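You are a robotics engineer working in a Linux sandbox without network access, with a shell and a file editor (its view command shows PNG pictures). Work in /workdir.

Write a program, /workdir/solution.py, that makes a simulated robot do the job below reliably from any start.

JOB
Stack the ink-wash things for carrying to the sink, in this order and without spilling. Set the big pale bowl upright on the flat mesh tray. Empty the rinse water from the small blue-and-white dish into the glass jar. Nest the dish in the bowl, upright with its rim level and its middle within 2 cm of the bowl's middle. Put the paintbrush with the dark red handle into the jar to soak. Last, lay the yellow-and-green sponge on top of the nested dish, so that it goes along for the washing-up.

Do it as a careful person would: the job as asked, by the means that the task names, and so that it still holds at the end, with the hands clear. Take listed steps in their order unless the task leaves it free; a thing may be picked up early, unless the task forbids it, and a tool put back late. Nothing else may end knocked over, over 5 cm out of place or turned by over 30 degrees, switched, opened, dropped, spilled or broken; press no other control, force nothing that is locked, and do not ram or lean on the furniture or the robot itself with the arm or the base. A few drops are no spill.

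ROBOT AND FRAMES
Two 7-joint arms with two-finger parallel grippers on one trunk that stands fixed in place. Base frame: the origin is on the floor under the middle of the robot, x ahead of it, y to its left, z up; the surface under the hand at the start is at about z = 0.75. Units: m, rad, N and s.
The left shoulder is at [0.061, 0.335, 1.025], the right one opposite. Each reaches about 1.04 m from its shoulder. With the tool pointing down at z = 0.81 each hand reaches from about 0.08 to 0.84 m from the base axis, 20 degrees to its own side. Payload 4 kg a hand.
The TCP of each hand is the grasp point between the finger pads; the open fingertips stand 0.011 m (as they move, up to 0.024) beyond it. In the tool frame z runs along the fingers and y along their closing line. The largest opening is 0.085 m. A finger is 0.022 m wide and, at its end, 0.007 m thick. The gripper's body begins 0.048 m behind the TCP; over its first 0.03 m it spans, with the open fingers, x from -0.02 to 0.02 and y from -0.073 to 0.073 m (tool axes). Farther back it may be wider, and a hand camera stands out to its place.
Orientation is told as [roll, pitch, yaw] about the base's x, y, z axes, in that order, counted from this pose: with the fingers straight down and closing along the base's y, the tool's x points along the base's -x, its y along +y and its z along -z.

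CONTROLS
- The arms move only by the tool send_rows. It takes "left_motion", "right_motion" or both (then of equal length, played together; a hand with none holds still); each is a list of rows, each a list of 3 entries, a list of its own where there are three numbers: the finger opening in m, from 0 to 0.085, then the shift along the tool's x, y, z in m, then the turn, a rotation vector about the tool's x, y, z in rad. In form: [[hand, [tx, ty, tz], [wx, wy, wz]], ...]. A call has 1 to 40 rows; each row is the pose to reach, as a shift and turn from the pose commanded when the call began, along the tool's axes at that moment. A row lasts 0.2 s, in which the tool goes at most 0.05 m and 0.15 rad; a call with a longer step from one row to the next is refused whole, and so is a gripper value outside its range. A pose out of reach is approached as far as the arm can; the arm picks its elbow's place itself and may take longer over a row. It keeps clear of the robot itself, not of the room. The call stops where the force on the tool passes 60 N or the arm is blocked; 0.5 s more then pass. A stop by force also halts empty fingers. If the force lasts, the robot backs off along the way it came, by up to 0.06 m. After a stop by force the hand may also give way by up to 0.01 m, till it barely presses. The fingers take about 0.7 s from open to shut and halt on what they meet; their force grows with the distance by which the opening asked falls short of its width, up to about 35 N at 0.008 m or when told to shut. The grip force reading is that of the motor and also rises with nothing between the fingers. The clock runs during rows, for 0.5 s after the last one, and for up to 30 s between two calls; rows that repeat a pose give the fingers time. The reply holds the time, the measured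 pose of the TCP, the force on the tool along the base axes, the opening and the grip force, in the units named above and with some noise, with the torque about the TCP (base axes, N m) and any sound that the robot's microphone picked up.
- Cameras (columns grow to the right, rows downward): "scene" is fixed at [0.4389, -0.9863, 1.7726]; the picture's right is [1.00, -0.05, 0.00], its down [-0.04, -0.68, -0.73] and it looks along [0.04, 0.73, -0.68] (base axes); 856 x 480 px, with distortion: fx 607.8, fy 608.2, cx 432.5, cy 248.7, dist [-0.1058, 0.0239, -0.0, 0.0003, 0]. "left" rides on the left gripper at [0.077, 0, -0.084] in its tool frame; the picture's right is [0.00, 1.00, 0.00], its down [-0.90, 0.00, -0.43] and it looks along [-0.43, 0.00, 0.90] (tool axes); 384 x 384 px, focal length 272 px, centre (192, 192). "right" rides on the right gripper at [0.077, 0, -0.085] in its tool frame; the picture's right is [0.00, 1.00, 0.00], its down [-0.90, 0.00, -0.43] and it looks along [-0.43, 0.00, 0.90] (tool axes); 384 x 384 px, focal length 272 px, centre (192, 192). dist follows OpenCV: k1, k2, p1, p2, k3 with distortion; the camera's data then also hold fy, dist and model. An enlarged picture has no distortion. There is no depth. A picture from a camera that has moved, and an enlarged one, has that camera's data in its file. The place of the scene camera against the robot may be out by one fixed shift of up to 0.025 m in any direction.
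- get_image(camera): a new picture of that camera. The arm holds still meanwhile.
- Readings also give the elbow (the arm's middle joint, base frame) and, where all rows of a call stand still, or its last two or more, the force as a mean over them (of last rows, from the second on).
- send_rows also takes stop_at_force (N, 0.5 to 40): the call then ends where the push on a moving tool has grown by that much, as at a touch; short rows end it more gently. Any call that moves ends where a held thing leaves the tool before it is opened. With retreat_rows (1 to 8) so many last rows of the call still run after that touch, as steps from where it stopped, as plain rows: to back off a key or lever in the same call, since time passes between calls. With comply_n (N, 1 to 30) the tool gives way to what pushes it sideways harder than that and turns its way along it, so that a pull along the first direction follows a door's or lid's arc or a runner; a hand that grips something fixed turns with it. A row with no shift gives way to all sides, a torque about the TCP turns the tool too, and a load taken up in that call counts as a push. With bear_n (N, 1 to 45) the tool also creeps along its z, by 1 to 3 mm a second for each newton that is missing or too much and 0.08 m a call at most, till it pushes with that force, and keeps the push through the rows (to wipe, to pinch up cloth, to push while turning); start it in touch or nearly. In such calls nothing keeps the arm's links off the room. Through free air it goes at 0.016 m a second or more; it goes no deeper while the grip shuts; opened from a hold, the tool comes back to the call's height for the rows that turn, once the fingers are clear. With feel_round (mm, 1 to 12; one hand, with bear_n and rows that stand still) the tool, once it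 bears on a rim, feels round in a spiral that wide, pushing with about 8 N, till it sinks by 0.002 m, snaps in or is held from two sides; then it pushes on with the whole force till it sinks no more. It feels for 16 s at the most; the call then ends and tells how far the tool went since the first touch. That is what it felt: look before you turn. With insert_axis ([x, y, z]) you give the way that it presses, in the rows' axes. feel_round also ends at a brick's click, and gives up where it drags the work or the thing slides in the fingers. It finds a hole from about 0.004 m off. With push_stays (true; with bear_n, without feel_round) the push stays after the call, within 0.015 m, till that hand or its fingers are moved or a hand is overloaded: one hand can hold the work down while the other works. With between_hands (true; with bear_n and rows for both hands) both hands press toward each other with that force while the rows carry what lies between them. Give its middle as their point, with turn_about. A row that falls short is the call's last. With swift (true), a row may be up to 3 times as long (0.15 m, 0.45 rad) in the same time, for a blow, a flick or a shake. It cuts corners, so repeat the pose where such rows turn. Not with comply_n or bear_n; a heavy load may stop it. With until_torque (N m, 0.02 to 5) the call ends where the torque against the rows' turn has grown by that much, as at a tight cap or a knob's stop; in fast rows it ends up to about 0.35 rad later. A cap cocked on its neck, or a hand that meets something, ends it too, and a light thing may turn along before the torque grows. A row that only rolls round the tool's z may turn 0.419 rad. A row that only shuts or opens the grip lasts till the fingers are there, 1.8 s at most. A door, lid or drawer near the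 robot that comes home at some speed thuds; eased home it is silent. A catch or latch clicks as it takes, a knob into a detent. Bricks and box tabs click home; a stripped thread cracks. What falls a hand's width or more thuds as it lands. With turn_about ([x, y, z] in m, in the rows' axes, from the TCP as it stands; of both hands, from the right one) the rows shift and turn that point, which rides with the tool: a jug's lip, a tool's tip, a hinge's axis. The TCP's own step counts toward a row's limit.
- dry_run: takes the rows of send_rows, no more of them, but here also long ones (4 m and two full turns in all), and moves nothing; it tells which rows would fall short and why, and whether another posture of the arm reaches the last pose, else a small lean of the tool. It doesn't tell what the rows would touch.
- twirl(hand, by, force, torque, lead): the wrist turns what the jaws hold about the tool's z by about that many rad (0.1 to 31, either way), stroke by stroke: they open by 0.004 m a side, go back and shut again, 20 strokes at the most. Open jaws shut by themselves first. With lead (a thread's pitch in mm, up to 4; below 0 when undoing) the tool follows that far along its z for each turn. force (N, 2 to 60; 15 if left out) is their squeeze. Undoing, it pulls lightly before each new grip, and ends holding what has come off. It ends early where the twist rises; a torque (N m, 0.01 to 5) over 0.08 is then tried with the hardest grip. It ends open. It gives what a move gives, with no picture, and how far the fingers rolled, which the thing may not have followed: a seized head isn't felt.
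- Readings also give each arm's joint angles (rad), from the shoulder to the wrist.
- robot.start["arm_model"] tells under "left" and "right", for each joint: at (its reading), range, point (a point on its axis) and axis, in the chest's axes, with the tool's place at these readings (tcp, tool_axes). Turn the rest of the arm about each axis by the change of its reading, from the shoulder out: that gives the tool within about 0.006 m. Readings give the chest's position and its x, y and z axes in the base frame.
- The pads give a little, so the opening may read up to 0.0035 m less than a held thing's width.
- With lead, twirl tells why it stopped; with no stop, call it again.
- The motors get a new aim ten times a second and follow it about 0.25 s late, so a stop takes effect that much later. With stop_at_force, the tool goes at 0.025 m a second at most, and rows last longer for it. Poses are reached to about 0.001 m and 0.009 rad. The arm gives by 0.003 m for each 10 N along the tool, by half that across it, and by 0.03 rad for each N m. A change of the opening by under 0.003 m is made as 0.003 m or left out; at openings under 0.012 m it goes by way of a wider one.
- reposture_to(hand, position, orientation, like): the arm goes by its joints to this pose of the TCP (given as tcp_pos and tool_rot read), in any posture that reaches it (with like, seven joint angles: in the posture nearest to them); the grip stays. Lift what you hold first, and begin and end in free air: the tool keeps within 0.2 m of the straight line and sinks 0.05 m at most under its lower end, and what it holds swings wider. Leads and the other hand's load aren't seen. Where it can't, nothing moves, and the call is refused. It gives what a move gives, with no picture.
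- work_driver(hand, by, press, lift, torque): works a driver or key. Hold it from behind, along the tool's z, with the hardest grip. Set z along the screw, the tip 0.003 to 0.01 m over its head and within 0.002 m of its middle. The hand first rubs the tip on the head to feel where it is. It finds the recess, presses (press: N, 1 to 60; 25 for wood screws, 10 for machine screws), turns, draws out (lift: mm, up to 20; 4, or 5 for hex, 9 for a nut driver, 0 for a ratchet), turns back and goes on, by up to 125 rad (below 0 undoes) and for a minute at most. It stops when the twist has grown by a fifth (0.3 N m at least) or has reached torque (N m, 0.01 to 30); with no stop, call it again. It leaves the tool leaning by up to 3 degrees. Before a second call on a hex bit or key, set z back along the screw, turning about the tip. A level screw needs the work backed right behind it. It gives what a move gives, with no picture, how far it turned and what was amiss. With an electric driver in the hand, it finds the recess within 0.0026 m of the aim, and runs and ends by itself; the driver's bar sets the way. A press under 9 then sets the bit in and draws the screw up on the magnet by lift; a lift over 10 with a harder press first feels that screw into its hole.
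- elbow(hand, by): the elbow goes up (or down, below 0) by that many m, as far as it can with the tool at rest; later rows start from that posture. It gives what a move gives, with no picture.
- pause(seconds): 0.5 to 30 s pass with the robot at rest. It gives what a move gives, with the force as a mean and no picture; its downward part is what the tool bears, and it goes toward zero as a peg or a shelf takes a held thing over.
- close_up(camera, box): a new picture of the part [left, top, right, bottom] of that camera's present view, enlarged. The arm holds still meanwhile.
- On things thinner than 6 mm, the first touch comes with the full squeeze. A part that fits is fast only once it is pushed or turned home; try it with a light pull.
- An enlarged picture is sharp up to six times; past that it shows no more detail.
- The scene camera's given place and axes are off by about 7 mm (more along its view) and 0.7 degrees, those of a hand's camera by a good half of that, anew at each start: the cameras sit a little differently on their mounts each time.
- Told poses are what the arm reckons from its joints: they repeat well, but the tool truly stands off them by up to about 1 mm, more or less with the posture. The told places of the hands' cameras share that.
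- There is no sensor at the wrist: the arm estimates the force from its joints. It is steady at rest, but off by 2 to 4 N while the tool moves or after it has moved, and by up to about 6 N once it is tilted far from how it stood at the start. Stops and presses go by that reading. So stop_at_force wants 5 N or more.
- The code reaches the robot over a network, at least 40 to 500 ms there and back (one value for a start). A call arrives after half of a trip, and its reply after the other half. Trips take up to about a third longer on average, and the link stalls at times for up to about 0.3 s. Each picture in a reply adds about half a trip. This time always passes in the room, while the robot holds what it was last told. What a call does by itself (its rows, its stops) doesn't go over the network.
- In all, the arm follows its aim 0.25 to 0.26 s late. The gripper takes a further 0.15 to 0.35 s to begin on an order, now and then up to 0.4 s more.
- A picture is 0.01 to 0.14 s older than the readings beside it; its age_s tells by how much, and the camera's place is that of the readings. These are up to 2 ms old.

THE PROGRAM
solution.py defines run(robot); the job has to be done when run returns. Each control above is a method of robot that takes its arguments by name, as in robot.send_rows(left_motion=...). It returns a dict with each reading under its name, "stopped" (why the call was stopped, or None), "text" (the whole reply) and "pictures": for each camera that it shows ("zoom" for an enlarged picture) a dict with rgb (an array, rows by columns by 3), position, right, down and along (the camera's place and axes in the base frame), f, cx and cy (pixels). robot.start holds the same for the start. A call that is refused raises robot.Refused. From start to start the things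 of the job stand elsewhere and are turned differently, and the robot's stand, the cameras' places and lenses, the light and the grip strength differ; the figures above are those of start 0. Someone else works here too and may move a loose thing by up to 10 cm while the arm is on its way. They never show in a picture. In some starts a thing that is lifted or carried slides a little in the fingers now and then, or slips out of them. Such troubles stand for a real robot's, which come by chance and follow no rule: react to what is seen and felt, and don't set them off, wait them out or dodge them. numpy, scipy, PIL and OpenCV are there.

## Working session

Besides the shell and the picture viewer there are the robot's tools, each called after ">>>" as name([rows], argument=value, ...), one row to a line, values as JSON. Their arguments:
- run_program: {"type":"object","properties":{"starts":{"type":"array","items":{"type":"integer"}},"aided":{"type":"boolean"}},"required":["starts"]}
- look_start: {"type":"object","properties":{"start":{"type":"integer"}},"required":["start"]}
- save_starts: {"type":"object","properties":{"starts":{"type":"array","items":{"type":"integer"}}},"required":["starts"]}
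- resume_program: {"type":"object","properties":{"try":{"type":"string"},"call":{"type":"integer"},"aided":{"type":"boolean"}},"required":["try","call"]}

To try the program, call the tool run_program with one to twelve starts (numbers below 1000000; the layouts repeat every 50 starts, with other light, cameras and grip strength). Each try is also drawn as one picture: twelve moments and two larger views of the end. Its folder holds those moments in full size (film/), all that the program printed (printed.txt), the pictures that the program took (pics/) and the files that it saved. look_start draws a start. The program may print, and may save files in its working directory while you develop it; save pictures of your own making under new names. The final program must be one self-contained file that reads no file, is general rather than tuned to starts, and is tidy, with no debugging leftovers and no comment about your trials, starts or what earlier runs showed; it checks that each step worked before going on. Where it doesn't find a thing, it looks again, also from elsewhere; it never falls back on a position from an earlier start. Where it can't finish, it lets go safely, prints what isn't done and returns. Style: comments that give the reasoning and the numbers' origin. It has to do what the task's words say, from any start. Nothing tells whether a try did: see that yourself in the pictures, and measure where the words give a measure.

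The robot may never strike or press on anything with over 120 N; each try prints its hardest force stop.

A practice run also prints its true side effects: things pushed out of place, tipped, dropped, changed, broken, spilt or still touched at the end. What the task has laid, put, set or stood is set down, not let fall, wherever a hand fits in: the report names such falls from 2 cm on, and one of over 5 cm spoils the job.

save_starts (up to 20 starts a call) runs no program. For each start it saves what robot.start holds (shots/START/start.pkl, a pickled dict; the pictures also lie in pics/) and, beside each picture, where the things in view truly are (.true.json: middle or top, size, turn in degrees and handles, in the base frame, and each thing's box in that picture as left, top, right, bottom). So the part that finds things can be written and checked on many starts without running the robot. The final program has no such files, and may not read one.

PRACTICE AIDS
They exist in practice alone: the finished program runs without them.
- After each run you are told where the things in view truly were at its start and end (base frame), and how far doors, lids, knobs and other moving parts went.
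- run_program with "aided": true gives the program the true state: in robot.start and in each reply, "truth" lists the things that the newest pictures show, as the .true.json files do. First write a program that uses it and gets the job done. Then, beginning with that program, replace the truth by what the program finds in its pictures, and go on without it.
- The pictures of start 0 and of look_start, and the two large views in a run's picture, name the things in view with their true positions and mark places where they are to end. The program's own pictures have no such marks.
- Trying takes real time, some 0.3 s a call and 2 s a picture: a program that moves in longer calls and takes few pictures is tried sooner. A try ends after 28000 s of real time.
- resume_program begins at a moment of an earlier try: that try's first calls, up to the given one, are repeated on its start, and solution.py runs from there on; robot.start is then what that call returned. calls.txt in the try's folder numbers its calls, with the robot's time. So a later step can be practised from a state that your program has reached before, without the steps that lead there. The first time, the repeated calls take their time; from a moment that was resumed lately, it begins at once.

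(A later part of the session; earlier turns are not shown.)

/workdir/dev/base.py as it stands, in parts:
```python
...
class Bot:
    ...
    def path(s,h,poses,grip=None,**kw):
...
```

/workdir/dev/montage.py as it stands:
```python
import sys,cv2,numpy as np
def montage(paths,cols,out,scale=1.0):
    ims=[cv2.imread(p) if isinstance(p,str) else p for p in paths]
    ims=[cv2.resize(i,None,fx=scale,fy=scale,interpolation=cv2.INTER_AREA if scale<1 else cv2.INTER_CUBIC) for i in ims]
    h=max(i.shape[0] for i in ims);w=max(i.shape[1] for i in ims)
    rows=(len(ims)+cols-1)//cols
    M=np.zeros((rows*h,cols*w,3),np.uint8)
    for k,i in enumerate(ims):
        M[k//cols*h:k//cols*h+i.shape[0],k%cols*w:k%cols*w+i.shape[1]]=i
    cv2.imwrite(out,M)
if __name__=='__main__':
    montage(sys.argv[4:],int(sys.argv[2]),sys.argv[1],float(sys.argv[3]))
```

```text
left [0.472 0.37  1.109] [0.   0.1  3.14] err [-0.0001  0.0012  0.0003] 0.005 J [ 0.62  0.21  0.93  1.5  -0.2   1.42  0.31] F [0.0, -1.1, 0.0] op 0.0852 0.0 t 9.5
right [ 0.55  -0.284  1.091] [ 0.    0.44 -1.57] err [ 0.0002 -0.0005  0.0008] 0.002 J [ 0.15  0.48  0.56  1.23 -0.66  1.66  1.94] F [-1.9, 0.7, -1.1] op 0.0852 0.0 t 18.3
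right [ 0.626 -0.22   1.091] [ 0.    0.44 -3.14] err [-0.0001  0.0004 -0.0002] 0.005 J [ 0.89  0.44  1.01  1.42 -0.44  1.04  0.13] F [-1.1, -0.3, -1.0] op 0.0852 0.1 t 22.2
right [ 0.455 -0.199  1.109] [ 0.    0.1  -3.46] err [ 0.0006 -0.0001 -0.0001] 0.009 J [ 1.24  0.3   1.19  1.48 -0.23  1.45 -0.37] F [0.2, 0.0, -1.1] op 0.0852 0.1 t 24.8
left [0.309 0.222 0.897] [0.   0.3  2.73] err [-0.0002 -0.0002 -0.0006] 0.003 J [ 0.96 -0.04  0.54  2.54  0.06  0.33 -0.05] F [-0.2, 0.7, 1.0] op 0.0852 0.0 t 28.8
left [0.28  0.086 0.927] [0.  0.3 2.3] err [-0.      0.0002  0.    ] 0.001 J [ 1.13  0.03  0.31  2.33 -0.03  0.48  0.04] F [-0.3, 3.0, 0.6] op 0.0852 0.1 t 31.1
left [0.4  0.45 1.05] [0.  0.3 2.3] err [0.     0.0003 0.0007] 0.006 J [ 1.33 -0.3   1.68  1.82  0.02  1.18  1.2 ] F [-1.0, -0.2, 0.1] op 0.0852 0.1 t 34.9
right [ 0.305 -0.367  0.941] [ 0.    0.44 -2.39] err [-0.0009  0.001  -0.0006] 0.006 J [ 1.27 -0.93  1.04  2.45  0.75  0.92  0.09] F [-1.7, -0.7, -0.4] op 0.0852 0.1 t 38.0
right [ 0.416 -0.202  0.881] [ 0.    0.44 -1.93] err [ 0.0002  0.0003 -0.0008] 0.011 J [ 2.19 -0.91  1.63  2.25  1.    0.7   0.08] F [-1.3, -1.2, -1.2] op 0.0852 0.1 t 40.6
right [ 0.593 -0.34   0.891] [ 0.    0.44 -2.95] err [-0.0001 -0.0009  0.0012] 0.006 J [ 2.31 -0.7   2.09  1.95  1.07  0.56 -0.64] F [-1.0, -0.9, -1.1] op 0.0852 0.1 t 43.9
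right [ 0.798 -0.361  0.871] [ 0.    0.44 -3.18] err [-0.0001 -0.0004 -0.0006] 0.006 J [ 2.68 -1.05  2.23  1.17  1.03  0.89 -0.56] F [-1.7, -1.3, -1.8] op 0.0852 0.1 t 46.7

start 10: the program ran to its end; ended at 41 s after 26 calls; force stops 0; side effects: none; picture: runs/005_start10/film.png
truly, at the start (base frame, m): water bowl middle [0.308, 0.111, 0.775], turned -58.0 degrees; mesh tray middle [0.366, 0.43, 0.758], turned 97.0 degrees; ink dish middle [0.373, -0.089, 0.763], turned 168.0 degrees; water jar middle [0.313, -0.197, 0.797], turned 169.0 degrees; water bowl top [0.308, 0.111, 0.754], turned -58.0 degrees; wash brush middle [0.73, -0.256, 0.754], turned 95.0 degrees; sponge middle [0.506, -0.216, 0.766]; list card middle [0.555, 0.085, 0.751], turned -95.0 degrees; wash card middle [0.565, -0.07, 0.751], turned -88.0 degrees; swatch card middle [0.675, 0.105, 0.751], turned -86.0 degrees; rubber stamp middle [0.69, -0.51, 0.839], turned -84.0 degrees
truly, at the end (base frame, m): water bowl middle [0.308, 0.111, 0.775], turned -58.0 degrees; mesh tray middle [0.366, 0.43, 0.758], turned 97.0 degrees; ink dish middle [0.373, -0.089, 0.763], turned 168.0 degrees; water jar middle [0.313, -0.197, 0.797], turned 169.0 degrees; water bowl top [0.308, 0.111, 0.754], turned -58.0 degrees; wash brush middle [0.73, -0.256, 0.754], turned 95.0 degrees; sponge middle [0.506, -0.216, 0.766]; wash card middle [0.565, -0.07, 0.751], turned -88.0 degrees; mixing tile middle [0.678, -0.065, 0.753], turned -93.0 degrees; list card middle [0.555, 0.085, 0.751], turned -95.0 degrees; rubber stamp middle [0.69, -0.51, 0.839], turned -84.0 degrees; flower page middle [0.632, 0.373, 0.764], turned to -0.0 degrees (shut 0.0, open 184.0); sketchbook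 middle [0.626, 0.372, 0.761], turned -124.0 degrees; sketchbook cover middle [0.63, 0.369, 0.751], turned to -0.0 degrees (shut 0.0, open 90.0); ruler middle [0.758, 0.01, 0.751], turned -91.0 degrees; swatch card middle [0.675, 0.105, 0.751], turned -86.0 degrees
truly, parts that move: flower page turns from 0 (shut) to 184 (open) degrees: -0 at the start, -0 to -0 on the way, -0 at the end; sketchbook cover turns from 0 (shut) to 90 (open) degrees: -0 at the start, -0 to -0 on the way, -0 at the end
left [0.5   0.304 1.091] [0.   0.44 1.57] err [-0.0004  0.0002  0.0004] 0.002 J [-0.3   0.35 -0.09  1.38 -0.4   1.52  1.83] F [-1.7, 0.8, 0.5] op 0.0851 0.1 t 3.5
left [0.59  0.215 1.041] [0.   0.44 2.67] err [ 0.0002 -0.0003 -0.0005] 0.002 J [ 0.31  0.29  0.24  1.64 -0.31  0.83  0.54] F [0.8, 0.4, 2.6] op 0.0851 0.0 t 6.3
left [0.472 0.37  1.109] [0.   0.1  3.14] err [-0.0001  0.     -0.    ] 0.01 J [ 0.23  0.16  0.43  1.49 -0.1   1.4   0.2 ] F [-3.2, -1.9, -0.2] op 0.0851 0.0 t 8.6
right [ 0.55  -0.284  1.091] [ 0.    0.44 -1.57] err [ 0.0004 -0.      0.0004] 0.003 J [-0.71  0.67 -1.1   1.19  0.16  1.48  1.32] F [-2.4, 1.1, -0.1] op 0.0851 0.0 t 12.5
right [ 0.626 -0.22   1.091] [ 0.    0.44 -3.14] err [-0.0004 -0.0007 -0.0016] 0.005 J [ 0.1   0.35 -0.22  1.4   0.24  1.   -0.38] F [1.6, 0.9, -0.2] op 0.0851 0.0 t 16.5
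right [ 0.455 -0.199  1.109] [ 0.    0.1  -3.46] err [-0.0002  0.0001  0.001 ] 0.007 J [ 0.2   0.19 -0.2   1.45  0.1   1.42 -0.72] F [-2.0, -1.5, 1.0] op 0.0851 0.1 t 18.7
left [0.325 0.417 0.897] [0.   0.3  3.46] err [-0.0001  0.0009  0.0002] 0.006 J [ 0.15 -0.02  0.48  2.52  0.02  0.33 -0.01] F [-1.1, -0.6, -0.3] op 0.0851 0.0 t 21.0
left [0.269 0.154 0.927] [0.   0.3  2.44] err [-0.0003 -0.0006 -0.0001] 0.003 J [-0.64 -0.22 -1.09  2.42 -0.5   0.58  0.62] F [-2.2, -0.1, -0.3] op 0.0851 0.0 t 24.8
left [0.4  0.45 1.05] [0.   0.3  2.44] err [ 0.0011 -0.0004 -0.0007] 0.003 J [-0.79  0.07 -0.22  1.82 -0.29  1.18  1.37] F [-0.3, 1.7, -0.3] op 0.0851 0.1 t 28.5
right [ 0.299 -0.216  0.941] [ 0.    0.44 -1.8 ] err [-0.0004  0.0005  0.0002] 0.008 J [ 0.11 -0.04  0.18  2.4  -0.62  0.8   1.85] F [-2.5, 1.9, 2.4] op 0.0851 0.1 t 32.3
right [ 0.372 -0.126  0.881] [ 0.    0.44 -1.7 ] err [-0.0001 -0.     -0.0015] 0.013 J [ 0.29  0.32  0.06  2.24 -0.83  0.59  1.91] F [-1.8, 0.1, 1.5] op 0.0851 0.1 t 34.1
right [ 0.704 -0.259  0.891] [ 0.    0.44 -2.82] err [-0.0008 -0.0001  0.0036] 0.006 J [ 0.38  0.71  0.55  1.53 -0.8   0.68  0.86] F [-2.1, 0.3, 0.0] op 0.0851 0.1 t 37.5
right [ 0.474 -0.236  0.871] [ 0.    0.44 -2.92] err [ 0.0008  0.0005 -0.0012] 0.005 J [ 0.48  0.34  0.33  2.3  -1.02  0.14  1.02] F [-2.5, 0.7, 0.4] op 0.0851 0.1 t 40.5

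start 11: the program ran to its end; ended at 42 s after 26 calls; force stops 0; side effects: none; picture: runs/005_start11/film.png
truly, at the start (base frame, m): water bowl middle [0.385, 0.099, 0.775], turned -102.0 degrees; mesh tray middle [0.374, 0.393, 0.758], turned 87.0 degrees; ink dish middle [0.383, -0.277, 0.763], turned 142.0 degrees; water jar middle [0.447, -0.099, 0.797], turned -70.0 degrees; water bowl top [0.385, 0.099, 0.754], turned -102.0 degrees; wash brush middle [0.583, -0.239, 0.754], turned 77.0 degrees; sponge middle [0.776, -0.334, 0.766]
truly, at the end (base frame, m): water bowl middle [0.385, 0.099, 0.775], turned -102.0 degrees; mesh tray middle [0.374, 0.393, 0.758], turned 87.0 degrees; ink dish middle [0.383, -0.277, 0.763], turned 142.0 degrees; water jar middle [0.447, -0.099, 0.797], turned -70.0 degrees; water bowl top [0.385, 0.099, 0.754], turned -102.0 degrees; wash brush middle [0.583, -0.239, 0.754], turned 77.0 degrees; sponge middle [0.776, -0.334, 0.766]; rubber stamp middle [0.79, -0.56, 0.839], turned -84.0 degrees; mixing tile middle [0.778, -0.115, 0.753], turned -93.0 degrees; wash card middle [0.665, -0.12, 0.751], turned -88.0 degrees; ink bottle cap middle [1.06, -0.25, 0.805], turned -112.0 degrees; bottle of black ink middle [1.06, -0.25, 0.779], turned -112.0 degrees; ruler middle [0.858, -0.04, 0.751], turned -91.0 degrees; ink pad middle [0.814, -0.7, 0.807], turned -90.0 degrees; ink bottle cap middle [1.075, -0.175, 0.805], turned -100.0 degrees; ink pad lid middle [0.886, -0.7, 0.831], turned to 150.0 degrees (shut 0.0, open 150.0)
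truly, parts that move: flower page turns from 0 (shut) to 184 (open) degrees: -0 at the start, -0 to -0 on the way, -0 at the end; sketchbook cover turns from 0 (shut) to 90 (open) degrees: -0 at the start, -0 to -0 on the way, -0 at the end; ink pad lid turns from 0 (shut) to 150 (open) degrees: 150 at the start, 150 to 150 on the way, 150 at the end
left [0.5   0.304 1.091] [0.   0.44 1.57] err [-0.0005 -0.0005 -0.    ] 0.002 J [-0.04  0.35  0.29  1.4  -0.51  1.57  1.93] F [0.7, 0.9, -0.7] op 0.0852 0.0 t 4.2
left [0.59  0.215 1.041] [0.   0.44 2.67] err [ 0.0002  0.0018 -0.0008] 0.007 J [ 0.54  0.31  0.55  1.64 -0.44  0.87  0.66] F [0.3, -0.2, 0.5] op 0.0852 0.0 t 7.5
left [0.472 0.37  1.109] [0.   0.1  3.14] err [ 0.0001 -0.001  -0.0004] 0.005 J [ 0.49  0.19  0.74  1.5  -0.15  1.41  0.25] F [2.0, -1.2, 1.0] op 0.0852 0.0 t 10.5
right [ 0.55  -0.284  1.091] [ 0.    0.44 -1.57] err [ 0. -0. -0.] 0.005 J [ 2.38 -0.63  2.08  1.24  0.11  1.48  1.39] F [-0.7, -0.3, -0.6] op 0.0852 0.0 t 14.3
right [ 0.626 -0.22   1.091] [ 0.    0.44 -3.14] err [0.0001 0.0006 0.0002] 0.005 J [ 3.   -0.36  2.65  1.42  0.34  1.   -0.42] F [0.4, -0.6, -0.2] op 0.0852 0.1 t 17.6
right [ 0.455 -0.199  1.109] [ 0.    0.1  -3.46] err [ 0.0004 -0.0002 -0.0003] 0.011 J [ 2.75 -0.25  2.21  1.48  0.29  1.44 -0.86] F [0.3, -0.9, -2.0] op 0.0852 0.0 t 19.6
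left [0.323 0.372 0.897] [0.  0.3 3.3] err [ 0.001  -0.0003 -0.0004] 0.003 J [-0.31 -0.02 -0.14  2.53 -0.02  0.34  0.03] F [1.4, -0.7, -0.3] op 0.0852 0.1 t 23.9
left [0.357 0.116 0.927] [0.   0.3  2.52] err [ 0.0007  0.0005 -0.0005] 0.007 J [ 0.07  0.16 -0.62  2.22  0.24  0.5  -0.24] F [2.7, -0.5, 0.5] op 0.0852 0.1 t 26.8
left [0.4  0.45 1.05] [0.   0.3  2.52] err [ 0.0003 -0.0009 -0.0001] 0.005 J [-0.66  0.05 -0.08  1.85 -0.31  1.16  1.32] F [2.3, -0.4, -0.4] op 0.0852 0.1 t 30.7
right [ 0.431 -0.137  0.941] [ 0.    0.44 -1.8 ] err [-0.0008  0.0005  0.0002] 0.005 J [ 2.36 -0.6   1.81  2.06  0.38  0.66  0.64] F [0.9, 0.3, 1.3] op 0.0852 0.0 t 34.3
right [ 0.351 -0.301  0.881] [ 0.    0.44 -2.16] err [ 0.0005 -0.0004  0.0004] 0.006 J [ 1.71 -0.55  1.74  2.47  0.43  0.38  0.73] F [-1.0, 1.1, 0.9] op 0.0852 0.1 t 36.8
right [ 0.564 -0.249  0.891] [ 0.    0.44 -2.77] err [0.0006 0.0002 0.0002] 0.003 J [ 2.77 -0.48  2.6   2.    0.37  0.31 -0.03] F [0.2, 0.5, 0.4] op 0.0852 0.1 t 38.9
right [ 0.743 -0.345  0.871] [ 0.    0.44 -3.16] err [-0.0006 -0.0009 -0.0008] 0.008 J [ 2.74 -0.85  2.52  1.42  0.75  0.64 -0.5 ] F [0.6, -0.6, -0.7] op 0.0852 0.1 t 41.6

start 12: the program ran to its end; ended at 38 s after 26 calls; force stops 0; side effects: none; picture: runs/005_start12/film.png
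truly, at the start (base frame, m): water bowl middle [0.333, 0.077, 0.775], turned -175.0 degrees; mesh tray middle [0.384, 0.368, 0.758], turned 140.0 degrees; ink dish middle [0.494, -0.207, 0.763], turned -86.0 degrees; water jar middle [0.361, -0.198, 0.797], turned 24.0 degrees; water bowl top [0.333, 0.077, 0.754], turned -175.0 degrees; wash brush middle [0.72, -0.171, 0.754], turned 6.0 degrees; sponge middle [0.66, -0.277, 0.766]
truly, at the end (base frame, m): water bowl middle [0.333, 0.077, 0.775], turned -175.0 degrees; mesh tray middle [0.384, 0.368, 0.758], turned 140.0 degrees; ink dish middle [0.494, -0.207, 0.763], turned -86.0 degrees; water jar middle [0.361, -0.198, 0.797], turned 24.0 degrees; water bowl top [0.333, 0.077, 0.754], turned -175.0 degrees; wash brush middle [0.72, -0.171, 0.754], turned 6.0 degrees; sponge middle [0.66, -0.277, 0.766]; wash card middle [0.615, -0.07, 0.751], turned -88.0 degrees; mixing tile middle [0.728, -0.065, 0.753], turned -93.0 degrees; ruler middle [0.808, 0.01, 0.751], turned -91.0 degrees; list card middle [0.605, 0.085, 0.751], turned -95.0 degrees; ink bottle cap middle [1.01, -0.2, 0.805], turned -112.0 degrees; bottle of black ink middle [1.01, -0.2, 0.779], turned -112.0 degrees; flower page middle [0.682, 0.373, 0.764], turned to -0.0 degrees (shut 0.0, open 184.0); sketchbook middle [0.675, 0.372, 0.761], turned -124.0 degrees; swatch card middle [0.725, 0.105, 0.751], turned -86.0 degrees
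truly, parts that move: flower page turns from 0 (shut) to 184 (open) degrees: -0 at the start, -0 to -0 on the way, -0 at the end; sketchbook cover turns from 0 (shut) to 90 (open) degrees: -0 at the start, -0 to -0 on the way, -0 at the end
left [0.5   0.304 1.091] [0.   0.44 1.57] err [ 0.0002  0.0011 -0.0001] 0.004 J [ 0.03  0.35  0.4   1.4  -0.55  1.59  1.96] F [-2.0, 0.1, 0.5] op 0.0852 0.1 t 3.5
left [0.59  0.215 1.041] [0.   0.44 2.67] err [-0.0004 -0.0004  0.0004] 0.006 J [ 0.58  0.31  0.6   1.65 -0.47  0.87  0.68] F [-0.4, 1.3, 0.8] op 0.0852 0.1 t 6.3
left [0.472 0.37  1.109] [0.   0.1  3.14] err [0.0004 0.0005 0.0007] 0.003 J [ 0.53  0.19  0.8   1.49 -0.16  1.42  0.27] F [0.5, 0.0, -0.4] op 0.0852 0.1 t 8.8
right [ 0.55  -0.284  1.091] [ 0.    0.44 -1.57] err [ 0.     -0.0004 -0.0002] 0.004 J [ 0.16  0.48  0.58  1.23 -0.66  1.67  1.95] F [0.5, 0.2, -0.3] op 0.0852 0.1 t 12.8
right [ 0.626 -0.22   1.091] [ 0.    0.44 -3.14] err [-0.0004  0.0003  0.0018] 0.01 J [ 0.92  0.45  1.07  1.43 -0.47  1.05  0.16] F [0.2, -1.4, -1.4] op 0.0852 0.0 t 16.2
right [ 0.455 -0.199  1.109] [ 0.    0.1  -3.46] err [ 0.0006 -0.0001 -0.0006] 0.011 J [ 1.26  0.32  1.25  1.48 -0.26  1.46 -0.35] F [1.1, -0.7, -0.6] op 0.0852 0.1 t 18.6
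left [0.339 0.371 0.897] [0.   0.3  3.29] err [ 0.0003 -0.0001 -0.0009] 0.007 J [ 0.58 -0.01  0.74  2.51 -0.01  0.34  0.04] F [0.5, 1.3, 0.6] op 0.0852 0.0 t 21.1
left [0.295 0.111 0.927] [0.   0.3  2.39] err [ 0.0001  0.0002 -0.0004] 0.003 J [ 0.96  0.02  0.22  2.35 -0.    0.48  0.  ] F [-0.7, 0.7, 1.6] op 0.0852 0.0 t 23.9
left [0.4  0.45 1.05] [0.   0.3  2.39] err [-0.0005  0.0007  0.0006] 0.004 J [ 0.47  0.1   1.18  1.85 -0.41  1.25  1.58] F [-0.5, -0.3, 0.2] op 0.0852 0.0 t 27.1
right [ 0.341 -0.24   0.941] [ 0.    0.44 -1.95] err [ 0.0006  0.0001 -0.0002] 0.007 J [ 1.73 -0.64  1.35  2.35  0.47  0.68  0.54] F [1.2, -0.1, 1.4] op 0.0852 0.2 t 30.6
right [ 0.466 -0.235  0.881] [ 0.    0.44 -2.05] err [ 0.0002  0.0005 -0.0001] 0.01 J [ 2.2  -0.75  1.88  2.13  0.7   0.55  0.4 ] F [0.4, 0.0, -0.9] op 0.0852 0.0 t 32.4
right [ 0.699 -0.193  0.891] [ 0.    0.44 -2.72] err [-0.0001 -0.0014  0.003 ] 0.006 J [ 2.85 -0.78  2.42  1.52  0.67  0.62 -0.21] F [1.5, 0.9, -2.1] op 0.0852 0.1 t 34.8
right [ 0.623 -0.278  0.871] [ 0.    0.44 -3.05] err [-0.0006  0.0002  0.0001] 0.003 J [ 2.86 -0.59  2.68  1.86  0.72  0.37 -0.6 ] F [1.7, -0.1, -0.5] op 0.0852 0.2 t 36.7
```

```bash
cd /workdir
python3 - <<'E'
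import pickle,sys,cv2,glob
sys.path.insert(0,'dev')
from montage import montage
ims=[]
for n in ['mesh tray','water jar','ink dish','wash brush']:
    for s in [1,2,3,5,6,7,9,10]:
        L=pickle.load(open(f'runs/005_start{s}/log.pkl','rb'))
        e=[e for e in L if e['tag']==n][0]
        ims.append(e['pic']['rgb'][64:320,64:320,::-1] if n!='wash brush' else cv2.resize(e['pic']['rgb'][30:350,30:350,::-1],(256,256),interpolation=cv2.INTER_AREA))
montage(ims,8,'dev/m1.png',0.85)
E
```

```text
(no output)
```

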